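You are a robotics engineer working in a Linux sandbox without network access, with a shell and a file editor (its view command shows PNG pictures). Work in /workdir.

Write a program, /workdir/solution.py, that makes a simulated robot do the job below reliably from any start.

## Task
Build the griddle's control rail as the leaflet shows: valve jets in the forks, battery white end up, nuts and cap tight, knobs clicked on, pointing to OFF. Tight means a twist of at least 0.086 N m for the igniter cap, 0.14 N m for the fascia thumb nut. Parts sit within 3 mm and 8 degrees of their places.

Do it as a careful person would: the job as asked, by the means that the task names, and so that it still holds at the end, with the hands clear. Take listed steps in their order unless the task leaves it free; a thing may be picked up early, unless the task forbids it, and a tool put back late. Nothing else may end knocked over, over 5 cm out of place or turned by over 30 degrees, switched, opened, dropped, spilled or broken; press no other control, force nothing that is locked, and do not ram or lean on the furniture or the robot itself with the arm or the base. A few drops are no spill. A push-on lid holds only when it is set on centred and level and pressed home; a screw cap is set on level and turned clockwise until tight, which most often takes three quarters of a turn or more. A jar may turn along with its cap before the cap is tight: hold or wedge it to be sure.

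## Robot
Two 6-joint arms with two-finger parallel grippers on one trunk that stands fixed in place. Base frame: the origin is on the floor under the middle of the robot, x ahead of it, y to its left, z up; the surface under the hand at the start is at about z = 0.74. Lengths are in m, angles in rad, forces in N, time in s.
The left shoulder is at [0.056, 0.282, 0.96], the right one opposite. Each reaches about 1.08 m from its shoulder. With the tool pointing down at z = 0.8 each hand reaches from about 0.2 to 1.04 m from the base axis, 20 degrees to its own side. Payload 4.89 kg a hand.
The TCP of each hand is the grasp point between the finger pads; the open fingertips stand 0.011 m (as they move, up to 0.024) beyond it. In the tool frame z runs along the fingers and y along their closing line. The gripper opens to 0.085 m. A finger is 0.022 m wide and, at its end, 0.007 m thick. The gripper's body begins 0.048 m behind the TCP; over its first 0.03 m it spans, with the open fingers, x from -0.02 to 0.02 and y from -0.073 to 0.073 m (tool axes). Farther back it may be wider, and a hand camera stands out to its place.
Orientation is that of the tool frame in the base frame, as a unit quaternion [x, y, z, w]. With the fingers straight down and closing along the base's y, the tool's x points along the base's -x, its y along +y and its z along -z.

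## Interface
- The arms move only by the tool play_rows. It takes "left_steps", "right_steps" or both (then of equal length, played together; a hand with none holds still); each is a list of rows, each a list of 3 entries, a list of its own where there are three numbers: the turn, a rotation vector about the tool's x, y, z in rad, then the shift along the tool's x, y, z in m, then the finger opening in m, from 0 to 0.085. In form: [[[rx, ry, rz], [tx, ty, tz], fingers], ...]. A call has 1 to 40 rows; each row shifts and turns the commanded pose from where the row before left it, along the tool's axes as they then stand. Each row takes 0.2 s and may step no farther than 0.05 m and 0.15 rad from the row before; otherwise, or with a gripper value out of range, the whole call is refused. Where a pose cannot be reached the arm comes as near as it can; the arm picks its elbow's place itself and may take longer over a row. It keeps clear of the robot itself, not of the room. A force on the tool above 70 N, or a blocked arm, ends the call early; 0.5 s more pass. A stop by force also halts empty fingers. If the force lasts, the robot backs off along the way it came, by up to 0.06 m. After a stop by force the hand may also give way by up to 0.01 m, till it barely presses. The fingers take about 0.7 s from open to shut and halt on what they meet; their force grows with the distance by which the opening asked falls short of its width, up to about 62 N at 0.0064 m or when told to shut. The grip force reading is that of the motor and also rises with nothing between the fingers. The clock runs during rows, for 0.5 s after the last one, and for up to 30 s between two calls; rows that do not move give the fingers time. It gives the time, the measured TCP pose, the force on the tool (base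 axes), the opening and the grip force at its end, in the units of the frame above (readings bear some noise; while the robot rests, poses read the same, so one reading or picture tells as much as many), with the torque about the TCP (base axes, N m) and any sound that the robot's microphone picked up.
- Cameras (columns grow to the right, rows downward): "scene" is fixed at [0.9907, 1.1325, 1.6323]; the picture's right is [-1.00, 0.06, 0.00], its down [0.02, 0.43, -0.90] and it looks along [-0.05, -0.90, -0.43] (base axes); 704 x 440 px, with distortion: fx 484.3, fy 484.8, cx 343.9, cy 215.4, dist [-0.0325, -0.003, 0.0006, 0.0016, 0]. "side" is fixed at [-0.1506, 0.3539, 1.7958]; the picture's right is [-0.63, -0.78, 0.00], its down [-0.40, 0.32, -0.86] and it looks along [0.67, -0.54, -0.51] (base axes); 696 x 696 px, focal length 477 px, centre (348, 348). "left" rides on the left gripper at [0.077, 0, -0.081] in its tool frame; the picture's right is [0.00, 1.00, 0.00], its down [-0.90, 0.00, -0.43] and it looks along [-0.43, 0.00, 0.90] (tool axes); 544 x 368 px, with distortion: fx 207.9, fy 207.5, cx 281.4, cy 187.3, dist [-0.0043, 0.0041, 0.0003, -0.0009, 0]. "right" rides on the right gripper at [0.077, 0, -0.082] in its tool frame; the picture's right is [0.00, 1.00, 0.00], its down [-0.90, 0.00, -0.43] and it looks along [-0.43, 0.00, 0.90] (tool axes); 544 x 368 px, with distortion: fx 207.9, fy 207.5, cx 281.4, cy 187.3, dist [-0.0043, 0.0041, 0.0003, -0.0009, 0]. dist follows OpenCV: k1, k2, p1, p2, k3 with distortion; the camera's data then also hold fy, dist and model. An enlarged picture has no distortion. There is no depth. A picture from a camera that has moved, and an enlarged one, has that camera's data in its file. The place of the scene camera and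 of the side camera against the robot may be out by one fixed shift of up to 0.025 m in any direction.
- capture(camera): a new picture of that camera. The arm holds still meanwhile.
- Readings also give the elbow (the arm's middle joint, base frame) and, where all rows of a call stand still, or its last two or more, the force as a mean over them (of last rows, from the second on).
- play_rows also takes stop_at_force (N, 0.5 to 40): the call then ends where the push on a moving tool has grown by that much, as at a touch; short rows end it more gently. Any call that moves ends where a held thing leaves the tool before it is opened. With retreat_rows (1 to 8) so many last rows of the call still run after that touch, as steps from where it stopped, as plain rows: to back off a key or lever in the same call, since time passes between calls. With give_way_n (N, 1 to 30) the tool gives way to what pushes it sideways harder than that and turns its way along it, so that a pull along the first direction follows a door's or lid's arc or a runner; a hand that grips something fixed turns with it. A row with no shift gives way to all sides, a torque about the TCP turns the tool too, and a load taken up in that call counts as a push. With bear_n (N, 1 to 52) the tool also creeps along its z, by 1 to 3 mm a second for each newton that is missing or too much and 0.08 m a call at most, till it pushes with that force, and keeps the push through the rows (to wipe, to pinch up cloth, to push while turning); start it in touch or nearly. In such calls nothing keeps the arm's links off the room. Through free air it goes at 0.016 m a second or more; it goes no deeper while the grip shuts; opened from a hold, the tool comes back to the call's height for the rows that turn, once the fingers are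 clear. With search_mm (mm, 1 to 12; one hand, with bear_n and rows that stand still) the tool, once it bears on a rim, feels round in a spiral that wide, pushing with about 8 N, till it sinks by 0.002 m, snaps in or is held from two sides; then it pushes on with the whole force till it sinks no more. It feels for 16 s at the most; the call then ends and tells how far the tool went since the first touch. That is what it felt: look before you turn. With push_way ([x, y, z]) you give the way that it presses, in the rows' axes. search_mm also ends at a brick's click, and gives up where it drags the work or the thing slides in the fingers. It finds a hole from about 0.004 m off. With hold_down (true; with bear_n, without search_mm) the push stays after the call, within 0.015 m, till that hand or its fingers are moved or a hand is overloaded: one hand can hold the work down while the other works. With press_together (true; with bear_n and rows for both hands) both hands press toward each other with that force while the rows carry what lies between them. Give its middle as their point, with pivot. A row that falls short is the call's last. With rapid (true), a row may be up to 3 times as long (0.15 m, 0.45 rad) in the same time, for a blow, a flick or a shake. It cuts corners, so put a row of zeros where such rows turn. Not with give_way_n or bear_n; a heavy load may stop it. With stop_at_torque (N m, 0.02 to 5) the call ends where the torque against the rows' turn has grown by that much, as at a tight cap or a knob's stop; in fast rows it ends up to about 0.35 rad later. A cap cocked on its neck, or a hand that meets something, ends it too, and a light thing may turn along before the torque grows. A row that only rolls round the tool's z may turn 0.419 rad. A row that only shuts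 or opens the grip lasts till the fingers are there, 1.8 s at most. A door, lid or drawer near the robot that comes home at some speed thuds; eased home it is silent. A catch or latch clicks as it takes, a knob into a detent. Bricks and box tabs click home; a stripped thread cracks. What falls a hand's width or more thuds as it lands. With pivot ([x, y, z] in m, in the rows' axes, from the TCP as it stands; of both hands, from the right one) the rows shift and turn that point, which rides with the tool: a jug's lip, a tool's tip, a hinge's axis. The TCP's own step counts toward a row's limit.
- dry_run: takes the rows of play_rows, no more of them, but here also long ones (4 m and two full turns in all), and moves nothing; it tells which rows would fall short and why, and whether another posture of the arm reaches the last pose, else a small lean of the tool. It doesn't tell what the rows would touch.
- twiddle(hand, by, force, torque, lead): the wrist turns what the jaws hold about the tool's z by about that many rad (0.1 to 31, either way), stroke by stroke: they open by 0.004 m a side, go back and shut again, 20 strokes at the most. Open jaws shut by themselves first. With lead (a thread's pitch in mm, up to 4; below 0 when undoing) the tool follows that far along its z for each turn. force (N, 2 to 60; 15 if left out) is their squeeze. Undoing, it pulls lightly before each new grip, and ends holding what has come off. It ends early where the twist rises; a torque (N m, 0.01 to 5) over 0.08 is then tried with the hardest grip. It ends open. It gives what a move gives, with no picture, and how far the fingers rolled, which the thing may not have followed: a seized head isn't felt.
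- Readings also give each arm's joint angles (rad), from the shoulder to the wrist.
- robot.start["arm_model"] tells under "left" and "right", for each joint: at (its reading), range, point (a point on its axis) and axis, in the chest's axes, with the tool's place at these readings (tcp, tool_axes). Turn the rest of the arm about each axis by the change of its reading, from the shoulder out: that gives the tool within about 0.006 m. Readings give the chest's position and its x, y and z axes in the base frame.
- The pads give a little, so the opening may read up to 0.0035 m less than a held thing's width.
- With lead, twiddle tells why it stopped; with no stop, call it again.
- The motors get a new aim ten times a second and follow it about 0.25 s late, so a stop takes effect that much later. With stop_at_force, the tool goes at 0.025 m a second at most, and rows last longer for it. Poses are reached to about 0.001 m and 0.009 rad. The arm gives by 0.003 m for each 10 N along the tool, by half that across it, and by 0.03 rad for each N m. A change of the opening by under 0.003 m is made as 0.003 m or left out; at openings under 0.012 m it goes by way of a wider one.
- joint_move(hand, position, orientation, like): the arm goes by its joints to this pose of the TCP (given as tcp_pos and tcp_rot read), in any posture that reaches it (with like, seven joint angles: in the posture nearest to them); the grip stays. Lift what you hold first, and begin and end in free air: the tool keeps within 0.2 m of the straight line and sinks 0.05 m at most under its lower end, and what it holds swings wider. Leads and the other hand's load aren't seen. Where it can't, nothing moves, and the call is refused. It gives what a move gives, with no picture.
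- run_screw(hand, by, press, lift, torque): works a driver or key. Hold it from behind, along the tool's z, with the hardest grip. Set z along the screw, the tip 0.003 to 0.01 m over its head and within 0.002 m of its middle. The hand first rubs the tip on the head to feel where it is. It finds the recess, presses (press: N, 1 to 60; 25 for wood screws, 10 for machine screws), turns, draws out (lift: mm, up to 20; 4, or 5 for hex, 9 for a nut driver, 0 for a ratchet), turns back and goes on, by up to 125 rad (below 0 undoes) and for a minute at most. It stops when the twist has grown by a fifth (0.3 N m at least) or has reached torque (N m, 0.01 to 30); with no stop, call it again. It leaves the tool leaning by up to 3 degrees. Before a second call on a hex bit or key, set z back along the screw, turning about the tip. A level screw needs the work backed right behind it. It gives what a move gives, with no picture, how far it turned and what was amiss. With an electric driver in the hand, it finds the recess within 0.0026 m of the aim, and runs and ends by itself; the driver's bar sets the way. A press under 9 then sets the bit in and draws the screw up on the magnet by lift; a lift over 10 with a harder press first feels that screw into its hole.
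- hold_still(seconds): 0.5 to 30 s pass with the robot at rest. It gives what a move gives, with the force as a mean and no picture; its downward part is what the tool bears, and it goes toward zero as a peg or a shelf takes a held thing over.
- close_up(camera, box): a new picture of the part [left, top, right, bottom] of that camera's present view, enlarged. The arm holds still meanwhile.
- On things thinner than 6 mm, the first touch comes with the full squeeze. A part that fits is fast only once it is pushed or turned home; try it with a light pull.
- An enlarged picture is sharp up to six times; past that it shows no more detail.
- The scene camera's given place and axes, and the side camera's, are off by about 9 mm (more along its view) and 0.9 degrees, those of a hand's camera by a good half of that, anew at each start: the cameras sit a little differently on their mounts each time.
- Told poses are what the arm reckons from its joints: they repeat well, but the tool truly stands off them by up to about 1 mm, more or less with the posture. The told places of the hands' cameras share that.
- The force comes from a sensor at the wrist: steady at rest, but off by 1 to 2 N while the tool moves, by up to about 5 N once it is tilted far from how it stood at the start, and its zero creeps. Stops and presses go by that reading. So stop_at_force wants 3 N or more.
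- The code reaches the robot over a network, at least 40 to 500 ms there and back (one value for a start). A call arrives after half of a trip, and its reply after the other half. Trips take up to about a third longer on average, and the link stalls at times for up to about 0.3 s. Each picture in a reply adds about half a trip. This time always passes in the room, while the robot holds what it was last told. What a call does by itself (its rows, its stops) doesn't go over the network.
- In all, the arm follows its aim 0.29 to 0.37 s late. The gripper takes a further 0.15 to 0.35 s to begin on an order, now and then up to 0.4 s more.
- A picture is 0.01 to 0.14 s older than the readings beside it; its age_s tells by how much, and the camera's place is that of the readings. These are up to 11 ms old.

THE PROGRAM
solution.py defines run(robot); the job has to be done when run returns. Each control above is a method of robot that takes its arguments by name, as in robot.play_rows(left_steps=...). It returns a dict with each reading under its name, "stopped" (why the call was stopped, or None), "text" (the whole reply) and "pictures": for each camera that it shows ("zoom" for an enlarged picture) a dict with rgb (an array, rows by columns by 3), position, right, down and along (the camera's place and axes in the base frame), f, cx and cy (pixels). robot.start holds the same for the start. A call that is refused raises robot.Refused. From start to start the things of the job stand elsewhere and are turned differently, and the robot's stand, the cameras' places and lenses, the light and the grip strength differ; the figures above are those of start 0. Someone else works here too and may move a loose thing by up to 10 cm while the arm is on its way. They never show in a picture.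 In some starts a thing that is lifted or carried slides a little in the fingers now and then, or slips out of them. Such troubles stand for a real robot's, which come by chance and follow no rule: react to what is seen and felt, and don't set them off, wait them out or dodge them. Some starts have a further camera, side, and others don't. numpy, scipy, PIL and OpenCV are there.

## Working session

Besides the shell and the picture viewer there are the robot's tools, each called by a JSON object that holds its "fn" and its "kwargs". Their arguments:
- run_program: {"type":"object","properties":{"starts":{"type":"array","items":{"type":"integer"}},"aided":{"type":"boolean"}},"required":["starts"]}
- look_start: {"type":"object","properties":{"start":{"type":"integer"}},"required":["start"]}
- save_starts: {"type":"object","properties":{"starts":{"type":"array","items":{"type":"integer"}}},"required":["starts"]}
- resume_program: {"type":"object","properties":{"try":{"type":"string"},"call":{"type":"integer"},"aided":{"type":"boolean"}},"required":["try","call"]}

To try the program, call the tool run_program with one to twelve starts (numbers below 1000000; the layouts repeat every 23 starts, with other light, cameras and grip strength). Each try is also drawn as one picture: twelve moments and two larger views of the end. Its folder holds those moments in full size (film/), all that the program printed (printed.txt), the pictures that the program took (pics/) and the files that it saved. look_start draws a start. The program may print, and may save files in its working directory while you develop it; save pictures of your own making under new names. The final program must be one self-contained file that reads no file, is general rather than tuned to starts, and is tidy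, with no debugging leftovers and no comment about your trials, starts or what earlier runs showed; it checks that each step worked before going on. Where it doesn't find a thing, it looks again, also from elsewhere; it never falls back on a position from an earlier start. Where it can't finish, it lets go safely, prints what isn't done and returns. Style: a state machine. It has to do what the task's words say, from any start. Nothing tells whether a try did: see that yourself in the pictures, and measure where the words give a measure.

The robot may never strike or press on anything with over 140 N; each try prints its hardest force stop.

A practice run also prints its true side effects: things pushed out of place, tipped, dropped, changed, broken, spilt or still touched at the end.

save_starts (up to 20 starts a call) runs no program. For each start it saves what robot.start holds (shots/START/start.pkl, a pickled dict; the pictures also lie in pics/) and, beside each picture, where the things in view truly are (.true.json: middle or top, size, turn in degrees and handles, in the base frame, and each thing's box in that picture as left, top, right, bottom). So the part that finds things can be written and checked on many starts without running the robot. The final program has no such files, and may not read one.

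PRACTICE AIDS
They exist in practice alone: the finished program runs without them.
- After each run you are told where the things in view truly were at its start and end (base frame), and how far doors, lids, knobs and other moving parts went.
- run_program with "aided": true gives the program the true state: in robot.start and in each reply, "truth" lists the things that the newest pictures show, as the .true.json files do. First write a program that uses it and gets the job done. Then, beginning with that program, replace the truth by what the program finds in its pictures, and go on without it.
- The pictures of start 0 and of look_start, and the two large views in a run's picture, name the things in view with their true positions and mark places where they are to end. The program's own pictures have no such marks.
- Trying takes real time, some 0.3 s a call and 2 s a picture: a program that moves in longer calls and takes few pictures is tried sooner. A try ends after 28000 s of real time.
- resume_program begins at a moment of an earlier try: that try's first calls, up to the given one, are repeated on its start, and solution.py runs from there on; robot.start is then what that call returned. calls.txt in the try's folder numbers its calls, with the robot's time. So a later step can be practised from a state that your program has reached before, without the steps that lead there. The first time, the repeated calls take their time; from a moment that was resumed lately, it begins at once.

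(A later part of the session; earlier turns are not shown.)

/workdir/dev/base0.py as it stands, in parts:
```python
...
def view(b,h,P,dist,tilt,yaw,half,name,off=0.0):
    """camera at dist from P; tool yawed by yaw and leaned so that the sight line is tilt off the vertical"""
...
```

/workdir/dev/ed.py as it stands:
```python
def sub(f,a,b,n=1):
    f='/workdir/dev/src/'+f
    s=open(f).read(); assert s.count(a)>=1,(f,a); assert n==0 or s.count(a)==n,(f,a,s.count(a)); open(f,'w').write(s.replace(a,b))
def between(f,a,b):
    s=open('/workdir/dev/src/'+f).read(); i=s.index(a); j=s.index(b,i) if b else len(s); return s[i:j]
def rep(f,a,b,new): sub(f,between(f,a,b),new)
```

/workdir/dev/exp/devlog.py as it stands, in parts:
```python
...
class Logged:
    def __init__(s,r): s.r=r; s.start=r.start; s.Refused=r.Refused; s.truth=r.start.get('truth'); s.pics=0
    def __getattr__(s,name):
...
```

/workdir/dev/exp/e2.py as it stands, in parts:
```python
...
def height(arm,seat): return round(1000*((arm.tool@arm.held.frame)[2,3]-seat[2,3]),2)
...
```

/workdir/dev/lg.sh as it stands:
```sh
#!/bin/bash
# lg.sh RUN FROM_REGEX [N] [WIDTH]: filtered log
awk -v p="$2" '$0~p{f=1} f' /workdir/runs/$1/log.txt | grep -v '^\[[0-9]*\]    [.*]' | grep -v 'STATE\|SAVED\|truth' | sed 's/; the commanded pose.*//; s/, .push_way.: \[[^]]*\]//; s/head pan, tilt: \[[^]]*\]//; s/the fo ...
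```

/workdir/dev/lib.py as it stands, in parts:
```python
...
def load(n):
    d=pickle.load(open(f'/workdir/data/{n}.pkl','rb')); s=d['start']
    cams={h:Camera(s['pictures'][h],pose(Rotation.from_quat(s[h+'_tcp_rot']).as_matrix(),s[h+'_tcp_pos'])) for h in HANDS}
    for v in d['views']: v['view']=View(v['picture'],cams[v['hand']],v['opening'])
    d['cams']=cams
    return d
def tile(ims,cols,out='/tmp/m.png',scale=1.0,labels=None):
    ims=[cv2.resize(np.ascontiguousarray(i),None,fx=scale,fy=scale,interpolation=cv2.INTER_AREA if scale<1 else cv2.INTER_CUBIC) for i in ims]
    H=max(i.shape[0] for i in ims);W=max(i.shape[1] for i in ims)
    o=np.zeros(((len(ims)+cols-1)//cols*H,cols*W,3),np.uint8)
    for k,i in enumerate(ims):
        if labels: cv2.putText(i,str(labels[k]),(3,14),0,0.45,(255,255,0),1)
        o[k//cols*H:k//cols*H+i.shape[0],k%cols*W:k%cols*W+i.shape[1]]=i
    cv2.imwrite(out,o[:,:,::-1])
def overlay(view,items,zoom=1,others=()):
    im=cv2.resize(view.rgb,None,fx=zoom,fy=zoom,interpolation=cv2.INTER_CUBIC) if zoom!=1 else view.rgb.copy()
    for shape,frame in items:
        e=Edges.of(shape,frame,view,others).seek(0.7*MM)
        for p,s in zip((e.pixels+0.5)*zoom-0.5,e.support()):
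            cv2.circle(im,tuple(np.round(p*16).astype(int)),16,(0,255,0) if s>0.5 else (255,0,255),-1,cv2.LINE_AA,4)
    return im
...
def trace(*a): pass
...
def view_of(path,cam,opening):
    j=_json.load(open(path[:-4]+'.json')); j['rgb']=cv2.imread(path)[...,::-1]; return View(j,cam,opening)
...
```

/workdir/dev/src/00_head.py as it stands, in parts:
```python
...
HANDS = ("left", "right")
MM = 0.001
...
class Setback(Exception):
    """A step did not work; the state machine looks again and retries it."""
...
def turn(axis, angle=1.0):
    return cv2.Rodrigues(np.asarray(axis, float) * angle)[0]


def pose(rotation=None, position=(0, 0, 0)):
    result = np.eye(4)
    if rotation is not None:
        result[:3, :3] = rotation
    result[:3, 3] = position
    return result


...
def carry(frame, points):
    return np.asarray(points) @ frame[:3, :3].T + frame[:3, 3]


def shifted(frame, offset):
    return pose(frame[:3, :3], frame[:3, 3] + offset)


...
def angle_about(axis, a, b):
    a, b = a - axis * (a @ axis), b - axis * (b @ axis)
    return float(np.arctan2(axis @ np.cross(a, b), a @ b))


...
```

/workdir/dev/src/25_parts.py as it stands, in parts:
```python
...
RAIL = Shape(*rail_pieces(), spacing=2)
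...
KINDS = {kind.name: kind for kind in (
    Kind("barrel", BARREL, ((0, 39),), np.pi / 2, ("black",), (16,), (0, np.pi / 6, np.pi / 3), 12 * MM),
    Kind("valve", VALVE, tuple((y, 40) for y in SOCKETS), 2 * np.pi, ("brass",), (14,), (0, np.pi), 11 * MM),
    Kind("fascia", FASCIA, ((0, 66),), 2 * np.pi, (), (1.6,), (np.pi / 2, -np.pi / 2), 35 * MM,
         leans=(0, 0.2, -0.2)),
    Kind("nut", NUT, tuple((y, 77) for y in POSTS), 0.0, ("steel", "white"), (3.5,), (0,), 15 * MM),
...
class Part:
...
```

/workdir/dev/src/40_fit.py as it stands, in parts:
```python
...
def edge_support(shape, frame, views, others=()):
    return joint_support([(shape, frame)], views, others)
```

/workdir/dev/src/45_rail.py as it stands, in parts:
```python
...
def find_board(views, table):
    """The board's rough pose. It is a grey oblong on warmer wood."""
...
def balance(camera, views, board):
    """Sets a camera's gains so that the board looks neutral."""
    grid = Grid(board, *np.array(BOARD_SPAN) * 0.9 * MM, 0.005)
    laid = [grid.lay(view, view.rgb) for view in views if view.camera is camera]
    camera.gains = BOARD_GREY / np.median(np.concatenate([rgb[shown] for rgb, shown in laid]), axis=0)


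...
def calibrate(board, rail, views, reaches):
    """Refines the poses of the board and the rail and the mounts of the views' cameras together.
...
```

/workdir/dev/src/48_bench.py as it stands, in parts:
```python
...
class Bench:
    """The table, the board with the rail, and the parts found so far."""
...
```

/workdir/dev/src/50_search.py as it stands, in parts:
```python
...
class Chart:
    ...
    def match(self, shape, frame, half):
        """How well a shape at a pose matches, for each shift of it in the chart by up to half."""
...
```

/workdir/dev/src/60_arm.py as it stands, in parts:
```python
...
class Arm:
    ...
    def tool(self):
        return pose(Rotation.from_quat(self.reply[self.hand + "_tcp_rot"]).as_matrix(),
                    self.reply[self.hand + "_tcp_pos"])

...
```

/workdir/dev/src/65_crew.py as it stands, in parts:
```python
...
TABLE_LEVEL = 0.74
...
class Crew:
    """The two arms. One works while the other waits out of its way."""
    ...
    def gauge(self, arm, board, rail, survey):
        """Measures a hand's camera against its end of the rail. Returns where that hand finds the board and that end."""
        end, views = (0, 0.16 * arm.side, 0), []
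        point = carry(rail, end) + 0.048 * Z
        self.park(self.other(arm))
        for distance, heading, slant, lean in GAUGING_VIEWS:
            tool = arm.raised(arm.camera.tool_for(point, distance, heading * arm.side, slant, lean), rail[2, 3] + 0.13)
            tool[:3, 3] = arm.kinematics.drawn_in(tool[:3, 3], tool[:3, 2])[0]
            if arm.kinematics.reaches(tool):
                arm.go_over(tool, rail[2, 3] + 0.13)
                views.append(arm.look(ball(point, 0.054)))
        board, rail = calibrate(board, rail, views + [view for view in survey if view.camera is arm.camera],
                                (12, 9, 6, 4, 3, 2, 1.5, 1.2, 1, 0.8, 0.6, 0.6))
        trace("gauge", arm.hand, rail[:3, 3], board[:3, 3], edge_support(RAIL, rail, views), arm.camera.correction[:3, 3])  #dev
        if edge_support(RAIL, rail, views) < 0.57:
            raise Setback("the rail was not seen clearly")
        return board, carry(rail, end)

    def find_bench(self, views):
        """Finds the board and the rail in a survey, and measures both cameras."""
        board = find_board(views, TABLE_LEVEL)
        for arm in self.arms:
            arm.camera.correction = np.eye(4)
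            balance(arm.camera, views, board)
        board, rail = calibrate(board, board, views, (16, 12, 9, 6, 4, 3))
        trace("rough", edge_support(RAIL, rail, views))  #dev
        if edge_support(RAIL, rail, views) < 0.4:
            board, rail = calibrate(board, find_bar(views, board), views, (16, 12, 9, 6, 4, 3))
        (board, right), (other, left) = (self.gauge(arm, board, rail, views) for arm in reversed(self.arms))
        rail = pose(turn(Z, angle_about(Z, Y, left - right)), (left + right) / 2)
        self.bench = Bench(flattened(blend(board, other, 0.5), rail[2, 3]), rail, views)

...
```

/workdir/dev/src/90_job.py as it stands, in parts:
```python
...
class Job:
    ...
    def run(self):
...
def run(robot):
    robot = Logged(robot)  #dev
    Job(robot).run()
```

```bash
cd /workdir; for s in 1 2 3; do echo == $s; grep -h 'twists\|twiddled\|pressed\|DONE.*False\|SETBACK\|> twiddle' runs/019_start$s/log.txt | sed 's/array//g' | tr -s ' ' | cut -c1-230; done
```

```text
== 1
[269] > twiddle l {'by': 20.943951023931955, 'force': 15, 'torque': 0.14, 'lead': 1.0} [845. 179.8 862.1] F [-1.6 0.3 0.9] M [-0.05 -0.22 0. ] w 0.0328 | fingers rolled: 18.5 | strokes: 7
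[270] twiddled (3.75, ([-0.06, 0.34]), ([-0.06, 0.05, -0.1 ]))
[271] > twiddle l {'by': 20.943951023931955, 'force': 15, 'torque': 0.14, 'lead': 1.0} [845.3 180. 859.6] F [-0.9 0.4 0.2] M [-0.07 -0.13 0. ] w 0.0324 | fingers rolled: 18.5 | strokes: 7
[272] twiddled (1.65, ([-0.55, -0.75]), ([ 0.02, -0.26, 0.01]))
[273] > twiddle l {'by': 20.943951023931955, 'force': 15, 'torque': 0.14, 'lead': 1.0} [846.1 180.4 859.5] F [-0.5 -0.1 0.1] M [ 0.02 -0.08 0. ] w 0.0324 | fingers rolled: 0.681 | strokes: 2 | stopped: the twist at the wrist rose 
[274] twiddled (1.45, ([ 0.35, -0.15]), ([ 0.02, -0.26, 0.01]))
[282] twists [0.12 0.2 0.17 0.17 0.28]
[286] twists [0.12 0.2 0.17 0.17 0.28 0.38]
[306] > twiddle r {'by': 20.943951023931955, 'force': 15, 'torque': 0.14, 'lead': 1.0} [ 844.6 -209.8 862. ] F [-0.6 -0.7 -0.8] M [ 0.1 -0.09 0.02] w 0.0324 | fingers rolled: 18.326 | strokes: 7
[307] twiddled (3.59, ([-0.17, -0.16]), ([0.1 , 0.15, 0.05]))
[308] > twiddle r {'by': 20.943951023931955, 'force': 15, 'torque': 0.14, 'lead': 1.0} [ 845.4 -209.4 860.5] F [-1. -0.6 -1.1] M [ 0.09 -0.14 0.03] w 0.0324 | fingers rolled: 18.326 | strokes: 7
[309] twiddled (1.88, ([-0.17, -0.47]), ([-0.12, 0.09, -0.07]))
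[310] > twiddle r {'by': 20.943951023931955, 'force': 15, 'torque': 0.14, 'lead': 1.0} [ 844.9 -209.2 860.3] F [-0.6 -0.6 -0.6] M [ 0.09 -0.09 0.04] w 0.0324 | fingers rolled: 1.065 | strokes: 3 | stopped: the twist at the wrist r
[311] twiddled (2.29, ([-0.1 , 0.29]), ([ 0.08, -0.22, -0.18]))
[317] twists [0.18 0.26 0.3 ]
[352] > twiddle r {'by': 8.377580409572781, 'force': 15, 'torque': 0.086, 'lead': 2.0} [845.4 -14.4 867.1] F [ 0. 0. -1.1] M [-0.02 0.01 0.02] w 0.0423 | fingers rolled: 8.378 | strokes: 4
[353] twiddled (1.46, ([-0.07, -0.03]), ([-0.03, 0.01, 0.3 ]))
[354] > twiddle r {'by': 8.377580409572781, 'force': 15, 'torque': 0.086, 'lead': 2.0} [846.1 -14.7 865.7] F [ 0. -0.4 -1. ] M [0.04 0.01 0.03] w 0.0423 | fingers rolled: 4.363 | strokes: 4 | stopped: the twist at the wrist rose t
[355] twiddled (0.16, ([0.45, 0.49]), ([ 0. , -0.22, 0.07]))
[360] twists [0.22 0.3 ]
[378] pressed (1.4, ([ 0.55, -0.36]), ([-0.22, -0.08, -0.28])) snap
[398] pressed (-0.18, ([ 1.14, -0.65]), ([-0.06, -0.43, -0.14])) snap
[447] pressed (0.98, ([ 0.45, -0.74]), ([-0.04, -0.34, -0.09])) snap
[467] pressed (-0.18, ([ 0.4 , -0.69]), ([-0.1 , -0.61, -0.11])) snap
== 2
[91] SETBACK no loose barrel is known
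[274] > twiddle r {'by': 20.943951023931955, 'force': 15, 'torque': 0.14, 'lead': 1.0} [ 795.5 -310.1 860.8] F [ 0.5 0.4 -0.2] M [-0.06 0.07 -0.01] w 0.0324 | fingers rolled: 18.326 | strokes: 7
[275] twiddled (3.01, ([ 0.41, -1.26]), ([-0.34, -0.09, 0.01]))
[276] > twiddle r {'by': 20.943951023931955, 'force': 15, 'torque': 0.14, 'lead': 1.0} [ 795.5 -310.1 858.3] F [ 0.5 0.9 -0.2] M [-0.12 0.05 -0.05] w 0.0328 | fingers rolled: 18.326 | strokes: 7
[277] twiddled (0.72, ([ 0.32, -0.29]), ([ 0.05, -0.22, 0.24]))
[278] > twiddle r {'by': 20.943951023931955, 'force': 15, 'torque': 0.14, 'lead': 1.0} [ 795.3 -309.2 858.3] F [0.7 0.4 0. ] M [-0.05 0.07 -0.01] w 0.0324 | fingers rolled: 1.065 | strokes: 3 | stopped: the twist at the wrist rose
[279] twiddled (0.52, ([0.42, 0.36]), ([ 0.16, -0.19, 0.13]))
[284] twists [0.3 0.22]
[287] SETBACK no loose nut is known
[321] > twiddle l {'by': 20.943951023931955, 'force': 15, 'torque': 0.14, 'lead': 1.0} [795.1 80. 862.2] F [-0.2 0.6 0. ] M [-0.08 -0.02 -0.02] w 0.0324 | fingers rolled: 18.326 | strokes: 7
[322] twiddled (4.15, ([ 0.57, -0.44]), ([-0.26, -0.15, 0.23]))
[323] > twiddle l {'by': 20.943951023931955, 'force': 15, 'torque': 0.14, 'lead': 1.0} [795.8 80. 859.4] F [-0.1 0.8 0.3] M [-0.11 0. -0.01] w 0.0328 | fingers rolled: 18.326 | strokes: 7
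[324] twiddled (1.05, ([-0.32, 0.44]), ([ 0.14, -0.07, 0.1 ]))
[325] > twiddle l {'by': 20.943951023931955, 'force': 15, 'torque': 0.14, 'lead': 1.0} [795.2 79.9 859.1] F [-0.5 0.1 0.2] M [ 0.01 -0.05 -0.01] w 0.0324 | fingers rolled: 1.082 | strokes: 3 | stopped: the twist at the wrist rose 
[326] twiddled (0.85, ([-0.15, -0.23]), ([-0.38, 0.15, 0.34]))
[331] twists [0.32 0.25]
[367] > twiddle r {'by': 8.377580409572781, 'force': 15, 'torque': 0.086, 'lead': 2.0} [ 794.8 -114.6 866. ] F [0.2 0.5 0.1] M [-0.07 0.03 -0.03] w 0.0424 | fingers rolled: 8.378 | strokes: 4
[368] twiddled (0.87, ([-0.32, 0. ]), ([ 0.13, -0.06, 0.22]))
[369] > twiddle r {'by': 8.377580409572781, 'force': 15, 'torque': 0.086, 'lead': 2.0} [ 795.1 -114.7 864.5] F [0.2 0.1 0.4] M [-0.03 0.01 -0.03] w 0.0436 | fingers rolled: 4.363 | strokes: 4 | stopped: the twist at the wrist rose
[370] twiddled (-0.53, ([ 0.03, -0.12]), ([-0.08, 0.09, 0.1 ]))
[375] twists [0.24 0.31]
[395] pressed (-0.02, ([ 1.07, -0.07]), ([ 0.1 , -0.56, 0.09])) snap
[415] pressed (-0.1, ([0.69, 0.19]), ([ 0.02, -0.78, -0.14])) snap
[436] pressed (-0.73, ([ 1.45, -0.15]), ([-0.36, -0.73, 0.01])) snap
[457] pressed (0.34, ([ 0.94, -1.2 ]), ([-0.18, -0.47, -0.08])) snap
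== 3
[268] > twiddle l {'by': 20.943951023931955, 'force': 15, 'torque': 0.14, 'lead': 1.0} [793. 178.6 861. ] F [-0.6 -0.2 0.4] M [ 0.03 -0.09 0.01] w 0.0323 fingers rolled: 18.5 | strokes: 7
[269] twiddled (4.03, ([ 0.08, -0.04]), ([ 0.19, -0.12, -0.16]))
[270] > twiddle l {'by': 20.943951023931955, 'force': 15, 'torque': 0.14, 'lead': 1.0} [793.7 179. 858.5] F [-0.4 0.3 0. ] M [-0.04 -0.06 0. ] w 0.0323 fingers rolled: 18.5 | strokes: 7
[271] twiddled (1.13, ([0.99, 0.6 ]), ([-0.02, -0.26, -0.16]))
[272] > twiddle l {'by': 20.943951023931955, 'force': 15, 'torque': 0.14, 'lead': 1.0} [793.9 178.7 858.8] F [-0.3 -0.1 0.5] M [ 0.01 -0.04 -0.01] w 0.0327 fingers rolled: 0.681 | strokes: 2 | stopped: the twist at the wrist rose 
[273] twiddled (1.73, ([0.14, 0.16]), ([ 0.13, -0.22, 0.18]))
[278] twists [0.23 0.25]
[281] SETBACK no loose nut is known
[298] SETBACK no loose nut is known
[321] SETBACK the nut is not where it was
[397] > twiddle r {'by': 20.943951023931955, 'force': 15, 'torque': 0.14, 'lead': 1.0} [ 794.2 -210.6 860.9] F [-0.6 0.2 -0.2] M [-0.03 -0.09 0. ] w 0.0323 fingers rolled: 18.326 | strokes: 7
[398] twiddled (3.26, ([-0.41, -0.02]), ([-0.11, 0.04, -0.34]))
[399] > twiddle r {'by': 20.943951023931955, 'force': 15, 'torque': 0.14, 'lead': 1.0} [ 794. -210.3 859. ] F [-0.5 -0.8 -0.2] M [ 0.09 -0.08 -0.01] w 0.0327 fingers rolled: 18.326 | strokes: 7
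[400] twiddled (0.86, ([0.19, 0.14]), ([-0.14, -0.08, -0.11]))
[401] > twiddle r {'by': 20.943951023931955, 'force': 15, 'torque': 0.14, 'lead': 1.0} [ 794.1 -211.1 858.6] F [-0.6 -0.2 -0.6] M [ 0.01 -0.11 0. ] w 0.0323 fingers rolled: 1.082 | strokes: 3 | stopped: the twist at the wrist rose
[402] twiddled (1.16, ([ 0.63, -0.41]), ([-0.06, -0.22, -0.11]))
[407] twists [0.21 0.29]
[442] SETBACK the cap is not where it was
[492] > twiddle r {'by': 8.377580409572781, 'force': 15, 'torque': 0.086, 'lead': 2.0} [794.1 -16.1 865.3] F [-0.4 0.2 -0.2] M [-0.04 -0.08 -0.02] w 0.0422 fingers rolled: 8.378 | strokes: 4
[493] twiddled (0.73, ([-0.54, -0.41]), ([-0.18, -0.3 , 1.01]))
[494] > twiddle r {'by': 8.377580409572781, 'force': 15, 'torque': 0.086, 'lead': 2.0} [793.6 -15.7 864.2] F [-0.7 0.5 -0.4] M [-0.08 -0.13 -0.01] w 0.0436 fingers rolled: 4.381 | strokes: 4 | stopped: the twist at the wrist rose 
[495] twiddled (0.33, ([0.32, 0.19]), ([0.12, 0.08, 1.35]))
[500] twists [0.21 0.3 ]
[520] pressed (-0.43, ([1.77, 0.7 ]), ([ 0.05, -0.64, 0.06])) snap
[541] pressed (-0.87, ([ 0.78, -0.13]), ([-0.2 , -0.52, -0.2 ])) snap
[566] pressed (-0.88, ([2.33, 1.08]), ([ 0.02, 0.05, -0.62])) snap
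[589] pressed (-0.99, ([3.04, 0.8 ]), ([-0.58, 0.03, -0.31])) snap
```

```bash
cd /workdir; cat >> dev/lib.py <<'EOF'
import re as _re, os as _os
class Replay:
    """the zoom pictures of a run as views, by call number"""
    def __init__(s,run):
        s.dir=f'/workdir/runs/{run}'; n=int(run.split('start')[1])
        st=pickle.load(open(s.dir+'/start.pk' if _os.path.exists(s.dir+'/start.pk') else f'/workdir/shots/{n}/start.pkl','rb'))
        class R: start=st
        s.crew=Crew(R); s.cams={a.hand:a.camera for a in s.crew.arms}
        paths=sorted(_g.glob(s.dir+'/pics/*_zoom.png'),key=lambda p:int(_os.path.basename(p).split('_')[0])); s.shots={}; k=0; w={'l':.085,'r':.085}
        s.log=open(s.dir+'/log.txt').read().splitlines()
        for l in s.log:
            m=_re.match(r'\[(\d+)\]    [.>] \S+ ([lr]) .* w ([\d.]+)',l)
            if m: w[m[2]]=float(m[3])
            m=_re.match(r'\[(\d+)\]    \* close_up (\w+)',l)
            if m and k<len(paths): s.shots[int(m[1])]=(paths[k],s.cams[m[2]],w[m[2][0]]); k+=1
    def __call__(s,a,b=None): return view_of(*s.shots[a]) if b is None else [s(n) for n in s.shots if a<=n<=b]
    def state(s,name):
        d=pickle.load(open(f'{s.dir}/{name}.pk','rb'))
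        for a,c in zip(s.crew.arms,d['cams']): a.camera.correction,a.camera.gains=c[1],c[2]
        b=s.crew.bench=Bench.__new__(Bench); b.board,b.rail,b.table_span=d['board'],d['rail'],d['span']
        b.loose=[Part(KINDS[n],f) for n,f in d['loose']]; b.fitted=[Part(KINDS[n],f) for n,f in d['fitted']]
        return b
def truth_of(*a): pass
EOF
python3 - <<'EOF'
f='/workdir/dev/exp/devlog.py'; s=open(f).read()
s=s.replace("s.truth=r.start.get('truth'); s.pics=0","s.truth=r.start.get('truth'); pickle.dump({**r.start,'pictures':{h:{**r.start['pictures'][h],'rgb':np.zeros(r.start['pictures'][h]['rgb'].shape[:2]+(0,))} for h in HANDS if h in r.start.get('pictures',{})}},open('start.pk','wb'))")
open(f,'w').write(s)
EOF
ls runs/019_start4/pics | head -8; cd dev; cat > _a.py <<'EOF'
exec(open('lib.py').read())
r=Replay('019_start4'); print(list(r.shots)[:22])
sv=r(1,12); board=find_board(sv,TABLE_LEVEL)
for c in r.cams.values(): balance(c,sv,board)
print(board[:3,3])
board,rail=calibrate(board,board,sv,(16,12,9,6,4,3)); print(rail[:3,3],[c.correction[:3,3] for c in r.cams.values()])
vs=r(27,41); ims=[overlay(v,[(RAIL,rail)]) for v in vs[:3]]
own=[v for v in sv if v.camera is r.cams['left']]
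for reach in (12, 9, 6, 4, 3, 2, 1.5, 1.2, 1, 0.8, 0.6, 0.6):
    board,rail=calibrate(board,rail,vs+own,(reach,)); print(reach,rail[:3,3],r.cams['left'].correction[:3,3],[round(edge_support(RAIL,rail,[v]),2) for v in vs+own])
tile(ims+[overlay(v,[(RAIL,rail)]) for v in vs+own],4,scale=0.7)
EOF
python3 _a.py
```

```text
000_left.json
000_left.png
000_right.json
000_right.png
000_scene.json
000_scene.png
000_side.json
000_side.png
[3, 5, 8, 10, 12, 14, 16, 18, 20, 22, 24, 26, 29, 31, 33, 35, 37, 39, 41, 44, 46, 48]
[ 0.795 -0.12   0.752]
[ 0.7949 -0.1199  0.7448] [array([ 0.0001, -0.0012, -0.0026]), array([ 0.0001, -0.0017, -0.0002])]
12 [ 0.7932 -0.1176  0.7425] [ 0.     -0.0047  0.0008] [0.35, 0.34, 0.41, 0.43, 0.49, 0.28, 0.32, 0.0, 0.78]
9 [ 0.7922 -0.1164  0.7385] [-0.0001 -0.0076  0.0042] [0.46, 0.3, 0.44, 0.45, 0.58, 0.3, 0.33, 0.0, 0.76]
6 [ 0.7924 -0.1159  0.7341] [-0.0006 -0.0107  0.0081] [0.55, 0.39, 0.53, 0.53, 0.58, 0.32, 0.27, 0.0, 0.79]
4 [ 0.7928 -0.1156  0.731 ] [-0.0011 -0.0132  0.0113] [0.68, 0.54, 0.66, 0.66, 0.63, 0.33, 0.32, 0.0, 0.8]
3 [ 0.7931 -0.1155  0.7298] [-0.0013 -0.0141  0.0125] [0.76, 0.69, 0.72, 0.7, 0.64, 0.33, 0.33, 0.0, 0.81]
2 [ 0.7933 -0.1154  0.7295] [-0.0014 -0.0143  0.0129] [0.77, 0.72, 0.72, 0.71, 0.67, 0.33, 0.33, 0.0, 0.81]
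1.5 [ 0.7933 -0.1154  0.7296] [-0.0014 -0.0142  0.0129] [0.78, 0.73, 0.71, 0.7, 0.68, 0.33, 0.34, 0.0, 0.81]
1.2 [ 0.7934 -0.1154  0.7298] [-0.0015 -0.0141  0.0129] [0.78, 0.74, 0.71, 0.7, 0.69, 0.33, 0.35, 0.0, 0.81]
1 [ 0.7934 -0.1154  0.7299] [-0.0015 -0.014   0.0128] [0.78, 0.74, 0.71, 0.7, 0.69, 0.32, 0.36, 0.0, 0.82]
0.8 [ 0.7935 -0.1154  0.73  ] [-0.0015 -0.0139  0.0128] [0.78, 0.74, 0.71, 0.71, 0.69, 0.32, 0.36, 0.0, 0.82]
0.6 [ 0.7935 -0.1154  0.7301] [-0.0015 -0.0138  0.0127] [0.78, 0.74, 0.71, 0.7, 0.69, 0.31, 0.36, 0.0, 0.82]
0.6 [ 0.7935 -0.1154  0.7301] [-0.0015 -0.0138  0.0128] [0.78, 0.74, 0.71, 0.7, 0.69, 0.31, 0.36, 0.0, 0.82]
```

View /tmp/m.png

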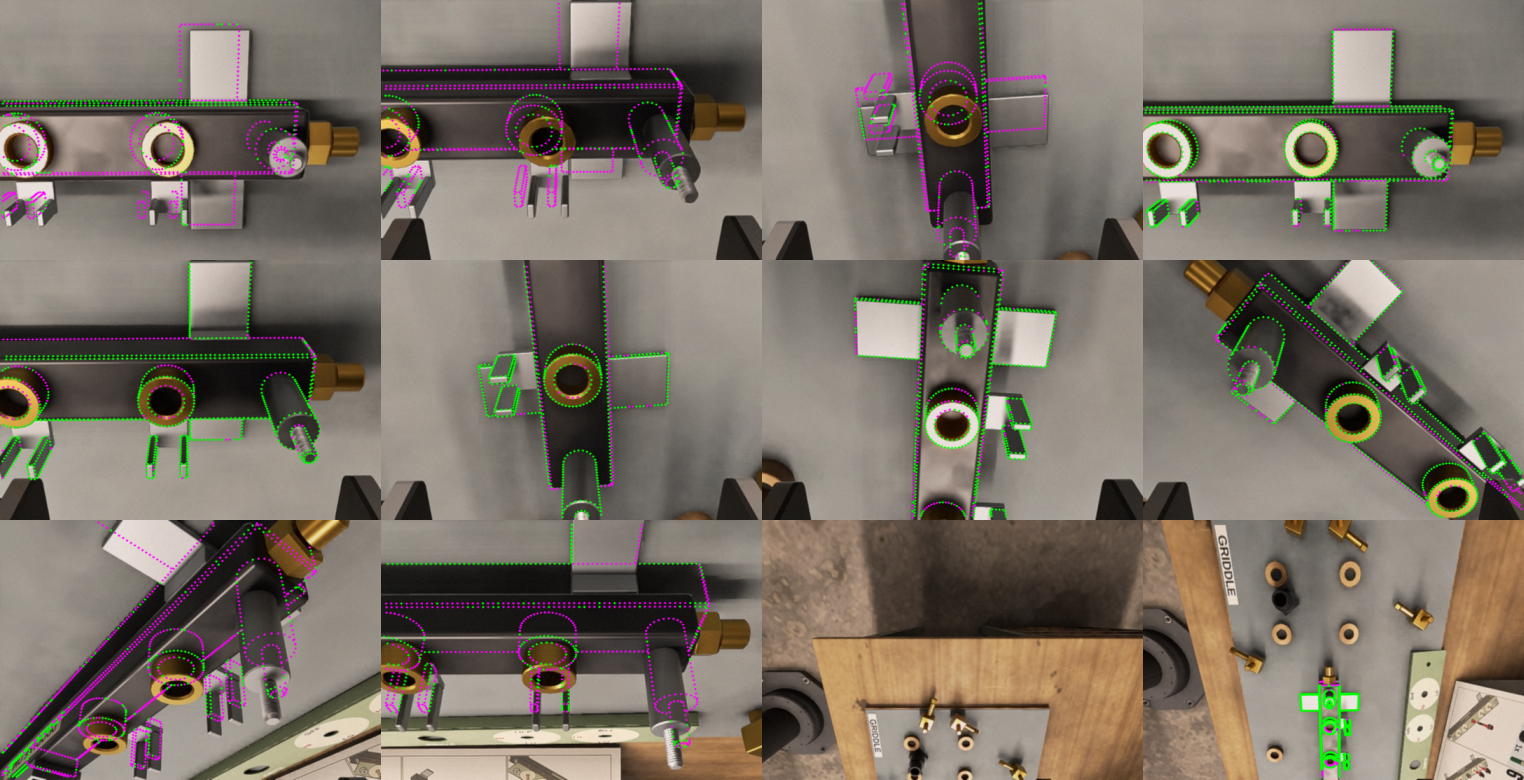

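```bash
cd /workdir; cat > /tmp/e.py <<'EOF'
import sys; sys.path.insert(0,'/workdir/dev')
from ed import *
rep('65_crew.py','''        board, rail = calibrate(board, rail, views + [view for view in survey''','''    def find_bench''','''        board, rail = measure_camera(board, rail, views + [view for view in survey if view.camera is arm.camera])
        supports = [edge_support(RAIL, rail, [view]) for view in views]
        trace("gauge", arm.hand, rail[:3, 3], board[:3, 3], np.round(supports, 2), arm.camera.correction[:3, 3])  #dev
        if np.mean(supports) < 0.55 or min(supports) < 0.42:
            raise Setback("the rail was not seen clearly")
        return board, carry(rail, end)

''')
sub('65_crew.py','''        rail = pose(turn(Z, angle_about(Z, Y, left - right)), (left + right) / 2)
''','''        if abs(left[2] - right[2]) > 4 * MM:
            raise Setback("the hands do not agree on the rail's height")
        rail = pose(turn(Z, angle_about(Z, Y, left - right)), (left + right) / 2)
''')
s=open('/workdir/dev/src/45_rail.py').read()
s+='''

def measure_camera(board, rail, views):
    """Calibrates one camera. Only the views of a leaning tool tell its depth along the tool from the rail's height."""
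    camera = views[0].camera
    leaning = [view for view in views if view.tool[2, 2] > -0.99]
    board, rail = calibrate(board, rail, [view for view in views if view not in leaning], (12, 9, 6, 4, 3, 2, 1.3, 1))
    level = camera.correction

    def sink(depth):
        camera.correction = shifted(level, depth * camera.mount[2, :3])
        return shifted(board, -depth * Z), shifted(rail, -depth * Z)

    depth = max(np.arange(-24, 25) * MM, key=lambda depth: edge_support(RAIL, sink(depth)[1], leaning))
    return calibrate(*sink(depth), views, (2, 1.5, 1, 0.8, 0.6, 0.6))

'''
open('/workdir/dev/src/45_rail.py','w').write(s)
EOF
python3 /tmp/e.py; cd dev; cat > _a.py <<'EOF'
exec(open('lib.py').read())
for run in sys.argv[1:]:
    r=Replay(run)
    sv=r(1,12); board=find_board(sv,TABLE_LEVEL)
    for c in r.cams.values(): balance(c,sv,board)
    board,rail=calibrate(board,board,sv,(16,12,9,6,4,3)); print(run,rail[:3,3],edge_support(RAIL,rail,sv))
    for h,vs in (('right',r(13,26)),('left',r(27,41))):
        t=time.time(); own=[v for v in sv if v.camera is r.cams[h]]
        b,ra=measure_camera(board,rail,vs+own); print('  ',ra[:3,3],r.cams[h].correction[:3,3],[round(edge_support(RAIL,ra,[v]),2) for v in vs],round(time.time()-t,1))
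EOF
python3 _a.py 019_start{1,2,3,4} 014_start{0,1,2}; cd ..; grep gauge runs/019_start[123]/log.txt; dev/lg.sh 019_start2 'fascia matches' 50 200
```

```text
019_start1 [ 0.8495 -0.0123  0.7472] 0.7590769282373532
   [ 0.8458 -0.0141  0.7533] [0.0007 0.0007 0.0054] [0.75, 0.73, 0.72, 0.7, 0.72, 0.66, 0.72] 2.8
   [ 0.8457 -0.0144  0.7531] [-0.003   0.0056 -0.012 ] [0.81, 0.78, 0.78, 0.71, 0.73, 0.7, 0.78] 2.6
019_start2 [ 0.7949 -0.1202  0.7498] 0.8265341656425121
   [ 0.7947 -0.1141  0.7524] [-0.0034  0.0036 -0.0061] [0.78, 0.73, 0.73, 0.7, 0.73, 0.68, 0.75] 2.8
   [ 0.7943 -0.1147  0.7524] [-0.0027 -0.0071  0.0026] [0.78, 0.74, 0.71, 0.73, 0.73, 0.72, 0.78] 2.6
019_start3 [ 0.7922 -0.0128  0.7479] 0.8264553779686369
   [ 0.7938 -0.0159  0.7516] [-0.0044  0.0013 -0.0069] [0.8, 0.73, 0.79, 0.71, 0.75, 0.69, 0.78] 2.8
   [ 0.7929 -0.0168  0.7525] [0.0005 0.0035 0.0045] [0.75, 0.72, 0.73, 0.71, 0.72, 0.63, 0.74] 2.6
019_start4 [ 0.7949 -0.1199  0.7448] 0.839303175725095
   [ 0.7946 -0.1152  0.7523] [-0.0011  0.0025 -0.0048] [0.78, 0.73, 0.75, 0.72, 0.74, 0.69, 0.76] 2.8
   [ 0.7938 -0.1154  0.7534] [-0.0018 -0.004  -0.0084] [0.77, 0.75, 0.69, 0.72, 0.7, 0.69, 0.78] 2.6
014_start0 [ 0.7922 -0.0628  0.7512] 0.8433771153094329
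   [ 0.7941 -0.0664  0.752 ] [-0.002  -0.0008  0.0028] [0.79, 0.73, 0.8, 0.78, 0.77, 0.71, 0.78] 2.8
   [ 0.7938 -0.0653  0.7529] [-0.0015  0.0026  0.002 ] [0.81, 0.77, 0.78, 0.78, 0.76, 0.7, 0.78] 2.6
014_start1 [ 0.8494 -0.0122  0.7468] 0.7522224722995409
   [ 0.8455 -0.0142  0.753 ] [0.0006 0.0007 0.0053] [0.77, 0.71, 0.71, 0.71, 0.71, 0.62, 0.74] 2.8
   [ 0.8456 -0.0145  0.753 ] [-0.0036  0.0059 -0.012 ] [0.8, 0.79, 0.78, 0.73, 0.72, 0.69, 0.77] 2.6
014_start2 [ 0.7947 -0.1203  0.7497] 0.8257156765514776
   [ 0.7947 -0.1142  0.7521] [-0.0032  0.0035 -0.0059] [0.78, 0.74, 0.72, 0.71, 0.72, 0.69, 0.77] 2.8
   [ 0.7944 -0.1147  0.7529] [-0.0028 -0.007   0.002 ] [0.82, 0.73, 0.71, 0.73, 0.74, 0.71, 0.79] 2.6
runs/019_start1/log.txt:[26] gauge right [ 0.8458 -0.0141  0.7533] [ 0.8449 -0.0137  0.7533] 0.7107 [0.0007 0.0007 0.0054]
runs/019_start1/log.txt:[41] gauge left [ 0.8457 -0.0144  0.7531] [ 0.8435 -0.0155  0.7531] 0.7518 [-0.003   0.0056 -0.012 ]
runs/019_start2/log.txt:[26] gauge right [ 0.7947 -0.1141  0.7524] [ 0.7937 -0.1119  0.7524] 0.7255 [-0.0034  0.0037 -0.0061]
runs/019_start2/log.txt:[41] gauge left [ 0.7939 -0.1147  0.7533] [ 0.7927 -0.1175  0.7533] 0.7343 [-0.0026 -0.0065  0.0016]
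runs/019_start3/log.txt:[26] gauge right [ 0.7938 -0.0159  0.7516] [ 0.7934 -0.0155  0.7516] 0.7468 [-0.0044  0.0013 -0.0069]
runs/019_start3/log.txt:[41] gauge left [ 0.7929 -0.0168  0.7525] [ 0.7915 -0.0179  0.7525] 0.7101 [0.0005 0.0035 0.0045]
[41] fascia matches [0.46]
[46] inspect [ 0.6313 -0.0858 0.7648] ['nut', 'battery'] nut [625.7 -85.4 747.3] yaw -1.9 tilt 0.0 s 0.76
[50] inspect [ 0.6112 -0.1669 0.7648] ['cap', 'knob', 'barrel'] cap [ 605.7 -161.1 754.6] yaw 4.2 tilt 0.0 s 0.83
[54] inspect [ 0.7063 -0.3281 0.7648] ['knob'] knob [ 703.3 -329.7 766. ] yaw 48.2 tilt 0.0 s 0.79
[58] inspect [ 0.6651 -0.5177 0.7648] ['knob'] knob [ 662.1 -519.9 765.6] yaw -57.3 tilt 0.0 s 0.80
[62] inspect [ 0.8743 -0.5079 0.7648] ['knob'] knob [ 876.4 -506.7 765.7] yaw 38.1 tilt 0.0 s 0.80
[66] inspect [ 0.9158 -0.4434 0.7648] ['knob'] knob [ 918.6 -445.7 765.6] yaw -103.8 tilt 0.0 s 0.78
[70] inspect [ 0.7074 -0.0979 0.7648] ['battery', 'nut'] battery [707.9 -99. 777.7] yaw 4.6 tilt 0.0 s 0.86
[74] inspect [ 0.7079 -0.0796 0.7648] ['nut'] none
[79] inspect [0.7079 0.284 0.7648] ['valve'] valve [710.5 277.4 783.8] yaw -86.0 tilt 0.0 s 0.80
[83] inspect [0.7778 0.272 0.7648] ['valve'] valve [772.9 275.4 783.9] yaw 110.8 tilt 0.0 s 0.82
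[87] inspect [0.8964 0.2204 0.7648] ['valve'] valve [892.8 220.4 784. ] yaw 119.2 tilt 0.0 s 0.81
[91] inspect [0.6857 0.1054 0.7648] ['valve'] valve [692.5 104. 783.9] yaw 35.3 tilt 0.0 s 0.86
[91] HAVE fascia [ 924.7 -114.1 758.5] yaw 0.1 tilt 0.9 s 0.83
[91] HAVE nut [625.7 -85.4 747.3] yaw -1.9 tilt 0.0 s 0.76
[91] HAVE cap [ 605.7 -161.1 754.6] yaw 4.2 tilt 0.0 s 0.83
[91] HAVE knob [ 703.3 -329.7 766. ] yaw 48.2 tilt 0.0 s 0.79
[91] HAVE knob [ 662.1 -519.9 765.6] yaw -57.3 tilt 0.0 s 0.80
[91] HAVE knob [ 876.4 -506.7 765.7] yaw 38.1 tilt 0.0 s 0.80
[91] HAVE knob [ 918.6 -445.7 765.6] yaw -103.8 tilt 0.0 s 0.78
[91] HAVE battery [707.9 -99. 777.7] yaw 4.6 tilt 0.0 s 0.86
[91] HAVE valve [710.5 277.4 783.8] yaw -86.0 tilt 0.0 s 0.80
[91] HAVE valve [772.9 275.4 783.9] yaw 110.8 tilt 0.0 s 0.82
[91] HAVE valve [892.8 220.4 784. ] yaw 119.2 tilt 0.0 s 0.81
[91] HAVE valve [692.5 104. 783.9] yaw 35.3 tilt 0.0 s 0.86
[91] SETBACK no loose barrel is known
[92] > hold_still r {'seconds': 0.5} [ 480.7 -600. 1050.1] F [-0.5 -0.5 0.3] M [ 0.05 -0.09 -0.02] w 0.0852 
[104] track 0.77 [ 0. 0. -0.02 0.14 0.19 0.15]
[104] still there fascia [ 924.7 -114.1 758.5] yaw 0.1 tilt 0.9 s 0.83 0.802
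[104] still there nut [625.7 -85.4 747.3] yaw -1.9 tilt 0.0 s 0.76 0.7606
[104] still there cap [ 605.7 -161.1 754.6] yaw 4.2 tilt 0.0 s 0.83 0.7527
[104] still there knob [ 703.3 -329.7 766. ] yaw 48.2 tilt 0.0 s 0.79 0.7458
[104] still there knob [ 662.1 -519.9 765.6] yaw -57.3 tilt 0.0 s 0.80 0.7704
[104] still there knob [ 876.4 -506.7 765.7] yaw 38.1 tilt 0.0 s 0.80 0.8564
[104] still there knob [ 918.6 -445.7 765.6] yaw -103.8 tilt 0.0 s 0.78 0.7895
[104] still there battery [707.9 -99. 777.7] yaw 4.6 tilt 0.0 s 0.86 0.838
[104] still there valve [710.5 277.4 783.8] yaw -86.0 tilt 0.0 s 0.80 0.7807
[104] still there valve [772.9 275.4 783.9] yaw 110.8 tilt 0.0 s 0.82 0.7772
[104] still there valve [892.8 220.4 784. ] yaw 119.2 tilt 0.0 s 0.81 0.7535
[104] still there valve [692.5 104. 783.9] yaw 35.3 tilt 0.0 s 0.86 0.7352
[108] inspect [ 0.7943 -0.3328 0.7648] ['nut'] none
[112] inspect [ 0.7033 -0.0176 0.7648] ['barrel', 'cap'] barrel [711.5 -25.3 779.3] yaw 55.4 tilt 0.0 s 0.80
[116] inspect [ 0.7067 -0.0794 0.7648] ['nut'] none
[121] inspect [0.7837 0.2875 0.7648] ['nut', 'barrel', 'cap'] none
[125] inspect [0.8252 0.0212 0.7648] ['nut'] none
[125] HAVE fascia [ 924.7 -114.1 758.5] yaw 0.1 tilt 0.9 s 0.83
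[125] HAVE nut [625.7 -85.4 747.3] yaw -1.9 tilt 0.0 s 0.76
[125] HAVE cap [ 605.7 -161.1 754.6] yaw 4.2 tilt 0.0 s 0.83
[125] HAVE knob [ 703.3 -329.7 766. ] yaw 48.2 tilt 0.0 s 0.79
[125] HAVE knob [ 662.1 -519.9 765.6] yaw -57.3 tilt 0.0 s 0.80
```

```bash
cd /workdir; dev/lg.sh 019_start2 'DONE nut' 14 200;  dev/lg.sh 019_start3 'fascia matches' 22 200 | grep -v HAVE; dev/lg.sh 019_start3 'DONE nut' 200 200 | grep -v 'still there\|> \|twiddled\|hold\|track\|counterpart' | head -70
```

```text
[287] DONE nut True
[287] SETBACK no loose nut is known
[288] > hold_still r {'seconds': 0.5} [ 795.2 -309.7 923.2] F [-0.2 0.1 -0.1] M [-0.02 -0.03 -0.04] w 0.0416 
[300] track 0.7 [ 0. -0. -0.01 0.18 -0.11 1.11]
[300] still there cap [ 605.7 -161.1 754.6] yaw 4.2 tilt 0.0 s 0.83 0.7506
[300] still there knob [ 703.3 -329.7 766. ] yaw 48.2 tilt 0.0 s 0.79 0.7402
[300] still there knob [ 662.1 -519.9 765.6] yaw -57.3 tilt 0.0 s 0.80 0.7484
[300] still there knob [ 876.4 -506.7 765.7] yaw 38.1 tilt 0.0 s 0.80 0.7921
[300] still there knob [ 918.6 -445.7 765.6] yaw -103.8 tilt 0.0 s 0.78 0.7917
[300] still there battery [707.9 -99. 777.7] yaw 4.6 tilt 0.0 s 0.86 0.8285
[304] inspect [ 0.6651 -0.0042 0.7648] ['nut', 'battery'] nut [663.7 -10.3 759.6] yaw 4.1 tilt 0.0 s 0.66
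[304] HAVE cap [ 605.7 -161.1 754.6] yaw 4.2 tilt 0.0 s 0.83
[304] HAVE knob [ 703.3 -329.7 766. ] yaw 48.2 tilt 0.0 s 0.79
[304] HAVE knob [ 662.1 -519.9 765.6] yaw -57.3 tilt 0.0 s 0.80
[41] fascia matches [0.39]
[46] inspect [ 0.7741 -0.4641 0.764 ] ['knob', 'nut', 'battery'] knob [ 772.4 -468.6 753.4] yaw -113.6 tilt 0.0 s 0.81
[50] inspect [ 0.6135 -0.2968 0.764 ] ['knob'] knob [ 605.4 -292.9 753.1] yaw -18.2 tilt 0.0 s 0.81
[54] inspect [ 0.6609 -0.1984 0.764 ] ['nut'] nut [ 655.7 -196.1 758.5] yaw 2.2 tilt 0.0 s 0.72
[58] inspect [ 0.6062 -0.1262 0.764 ] ['barrel', 'cap', 'knob'] cap [ 597.8 -113.7 753.9] yaw -144.9 tilt 180.0 s 0.85
[62] inspect [ 0.613 -0.027 0.764] ['battery', 'nut'] battery [616. -27.8 765. ] yaw -1.1 tilt 0.0 s 0.90
[66] inspect [ 0.7545 -0.2927 0.764 ] ['knob'] knob [ 753.3 -292.6 765.5] yaw -135.2 tilt 0.0 s 0.80
[70] inspect [ 0.8648 -0.3306 0.764 ] ['knob'] knob [ 868.2 -331.1 765. ] yaw -170.7 tilt 0.0 s 0.78
[75] inspect [0.6697 0.0809 0.764 ] ['valve'] valve [661.6 74.3 783.1] yaw -167.9 tilt 0.0 s 0.81
[79] inspect [0.6498 0.2901 0.764 ] ['barrel', 'cap'] barrel [653.7 303.4 779.2] yaw 77.3 tilt 0.0 s 0.82
[83] inspect [0.9233 0.2721 0.764 ] ['valve'] valve [925.8 274. 783.1] yaw -148.7 tilt 0.0 s 0.82
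[87] inspect [0.822 0.3039 0.764 ] ['valve'] valve [811.2 288.6 767.1] yaw 157.8 tilt 78.1 s 0.79
[91] inspect [0.6765 0.3916 0.764 ] ['valve', 'knob'] valve [656.4 380.4 783. ] yaw -133.5 tilt 0.0 s 0.84
[281] DONE nut True
[281] SETBACK no loose nut is known
[298] inspect [0.813 0.2068 0.764 ] ['nut', 'barrel', 'cap'] none
[298] HAVE knob [ 772.4 -468.6 753.4] yaw -113.6 tilt 0.0 s 0.81
[298] HAVE knob [ 605.4 -292.9 753.1] yaw -18.2 tilt 0.0 s 0.81
[298] HAVE cap [ 597.8 -113.7 753.9] yaw -144.9 tilt 180.0 s 0.85
[298] HAVE battery [616. -27.8 765. ] yaw -1.1 tilt 0.0 s 0.90
[298] HAVE knob [ 753.3 -292.6 765.5] yaw -135.2 tilt 0.0 s 0.80
[298] HAVE knob [ 868.2 -331.1 765. ] yaw -170.7 tilt 0.0 s 0.78
[298] SETBACK no loose nut is known
[315] inspect [ 0.7956 -0.2339 0.764 ] ['nut'] none
[319] inspect [ 0.758 -0.1381 0.764 ] ['nut', 'barrel', 'cap'] nut [ 761.7 -156.3 763.8] yaw -157.9 tilt 109.5 s 0.47
[319] HAVE knob [ 772.4 -468.6 753.4] yaw -113.6 tilt 0.0 s 0.81
[319] HAVE knob [ 605.4 -292.9 753.1] yaw -18.2 tilt 0.0 s 0.81
[319] HAVE cap [ 597.8 -113.7 753.9] yaw -144.9 tilt 180.0 s 0.85
[319] HAVE battery [616. -27.8 765. ] yaw -1.1 tilt 0.0 s 0.90
[319] HAVE knob [ 753.3 -292.6 765.5] yaw -135.2 tilt 0.0 s 0.80
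[319] HAVE knob [ 868.2 -331.1 765. ] yaw -170.7 tilt 0.0 s 0.78
[319] HAVE nut [ 761.7 -156.3 763.8] yaw -157.9 tilt 109.5 s 0.47
[319] MOVE nut [ 761.7 -156.3 763.8] yaw -157.9 tilt 109.5 s 0.47 ('right', False, 0.004) [ 0.737 -0.1418 0.7628]
[321] refound nut [ 761.5 -157.4 763.8] yaw -156.4 tilt 109.4 s 0.31 [-0.2502 -1.1431 0.0105]
[321] SETBACK the nut is not where it was
[339] inspect [ 0.8003 -0.2329 0.764 ] ['nut'] none
[344] inspect [0.7607 0.2191 0.764 ] ['nut'] none
[348] inspect [0.7362 0.2762 0.764 ] ['nut'] none
[352] inspect [0.7321 0.3587 0.764 ] ['nut'] none
[356] inspect [0.8256 0.3602 0.764 ] ['nut'] none
[360] inspect [0.6918 0.0775 0.764 ] ['nut'] none
[364] inspect [0.6381 0.0118 0.764 ] ['nut', 'battery', 'knob'] nut [634.3 16.8 749.8] yaw -21.3 tilt 53.3 s 0.75
[364] HAVE knob [ 772.4 -468.6 753.4] yaw -113.6 tilt 0.0 s 0.81
[364] HAVE knob [ 605.4 -292.9 753.1] yaw -18.2 tilt 0.0 s 0.81
[364] HAVE cap [ 597.8 -113.7 753.9] yaw -144.9 tilt 180.0 s 0.85
[364] HAVE battery [616. -27.8 765. ] yaw -1.1 tilt 0.0 s 0.90
[364] HAVE knob [ 753.3 -292.6 765.5] yaw -135.2 tilt 0.0 s 0.80
[364] HAVE knob [ 868.2 -331.1 765. ] yaw -170.7 tilt 0.0 s 0.78
[364] HAVE nut [634.3 16.8 749.8] yaw -21.3 tilt 53.3 s 0.75
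[364] MOVE nut [634.3 16.8 749.8] yaw -21.3 tilt 53.3 s 0.75 ('left', False, 0.0012) [ 0.68 -0.0419 0.752 ]
[366] refound nut [634.1 17. 749.8] yaw -22.9 tilt 53.0 s 0.73 [-0.2529 0.2062 -0.0109]
[370] shut 0.0215 0.0215
[378] MOVE nut [680.1 -42. 758.8] yaw 120.0 tilt 0.0 s 0.00 ('right', True, 0.004) [ 0.7928 -0.211 0.829 ]
[383] refound nut [679.8 -41.7 758.7] yaw 119.7 tilt 0.0 s 0.76 [-0.3036 0.2312 -0.0644]
[387] shut 0.0215 0.0221
[394] touch (6.46, ([ 0.53, -0.06]), ([-0.03, -0.1 , -0.22]))
[395] height (6.36, ([ 0.49, -0.06]), ([-0.14, -0.08, -0.22]))
[407] twists [0.21 0.29]
[410] after 0.81 [-0.05 -0.03 -0.04 0.47 -0.33 -0.54]
[410] DONE nut True
[410] MOVE battery [616. -27.8 765. ] yaw -1.1 tilt 0.0 s 0.90 ('right', True, 0.004) [ 0.7921 -0.0155 0.804 ]
[412] refound battery [615.9 -28.2 765.1] yaw -0.1 tilt 0.0 s 0.89 [-0.1415 -0.3486 0.1002]
[416] shut 0.0138 0.0139
[423] height (7.03, ([ 0.47, -0.44]), ([-0.06, -0.19, -0.25]))
[426] after 0.8 [ 0.04 -0.07 0.04 -0.33 -0.51 0.14]
[426] DONE battery True
[426] MOVE cap [ 597.8 -113.7 753.9] yaw -144.9 tilt 180.0 s 0.85 ('right', False, 0.004) [ 0.6732 -0.0913 0.7665]
[428] refound cap [ 598.5 -113.8 753.8] yaw -144.6 tilt 180.0 s 0.77 [ 0.7182 -0.0347 -0.039 ]
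[432] shut 0.029 0.0287
[440] MOVE cap [680.1 -79.5 766.5] yaw 150.0 tilt 90.0 s 0.00 ('right', False, 0.004) [ 0.7051 -0.0669 0.752 ]
[442] refound cap [680.6 -79.6 766.5] yaw 152.8 tilt 90.1 s 0.02 [ 0.4237 -0.1473 0.0013]
[442] SETBACK the cap is not where it was
[460] inspect [ 0.6738 -0.0752 0.764 ] ['cap', 'barrel'] cap [674.9 -74.9 767.5] yaw -30.8 tilt 89.9 s 0.82
[460] HAVE knob [ 772.4 -468.6 753.4] yaw -113.6 tilt 0.0 s 0.81
[460] HAVE knob [ 605.4 -292.9 753.1] yaw -18.2 tilt 0.0 s 0.81
[460] HAVE knob [ 753.3 -292.6 765.5] yaw -135.2 tilt 0.0 s 0.80
[460] HAVE knob [ 868.2 -331.1 765. ] yaw -170.7 tilt 0.0 s 0.78
[460] HAVE cap [674.9 -74.9 767.5] yaw -30.8 tilt 89.9 s 0.82
[460] MOVE cap [674.9 -74.9 767.5] yaw -30.8 tilt 89.9 s 0.82 ('left', False, 0.004) [ 0.6926 -0.0669 0.752 ]
[463] refound cap [675. -74.3 767.4] yaw -31.7 tilt 90.3 s 0.80 [ 0.0723 0.5507 -0.0903]
[467] shut 0.029 0.0287
[475] MOVE cap [692.6 -67.2 765.8] yaw -90.0 tilt 0.0 s 0.00 ('right', True, 0.004) [ 0.7923 -0.0159 0.834 ]
[478] refound cap [694.6 -68.3 765.7] yaw -88.2 tilt 0.0 s 0.89 [ 2.0173 -1.1114 -0.05 ]
```

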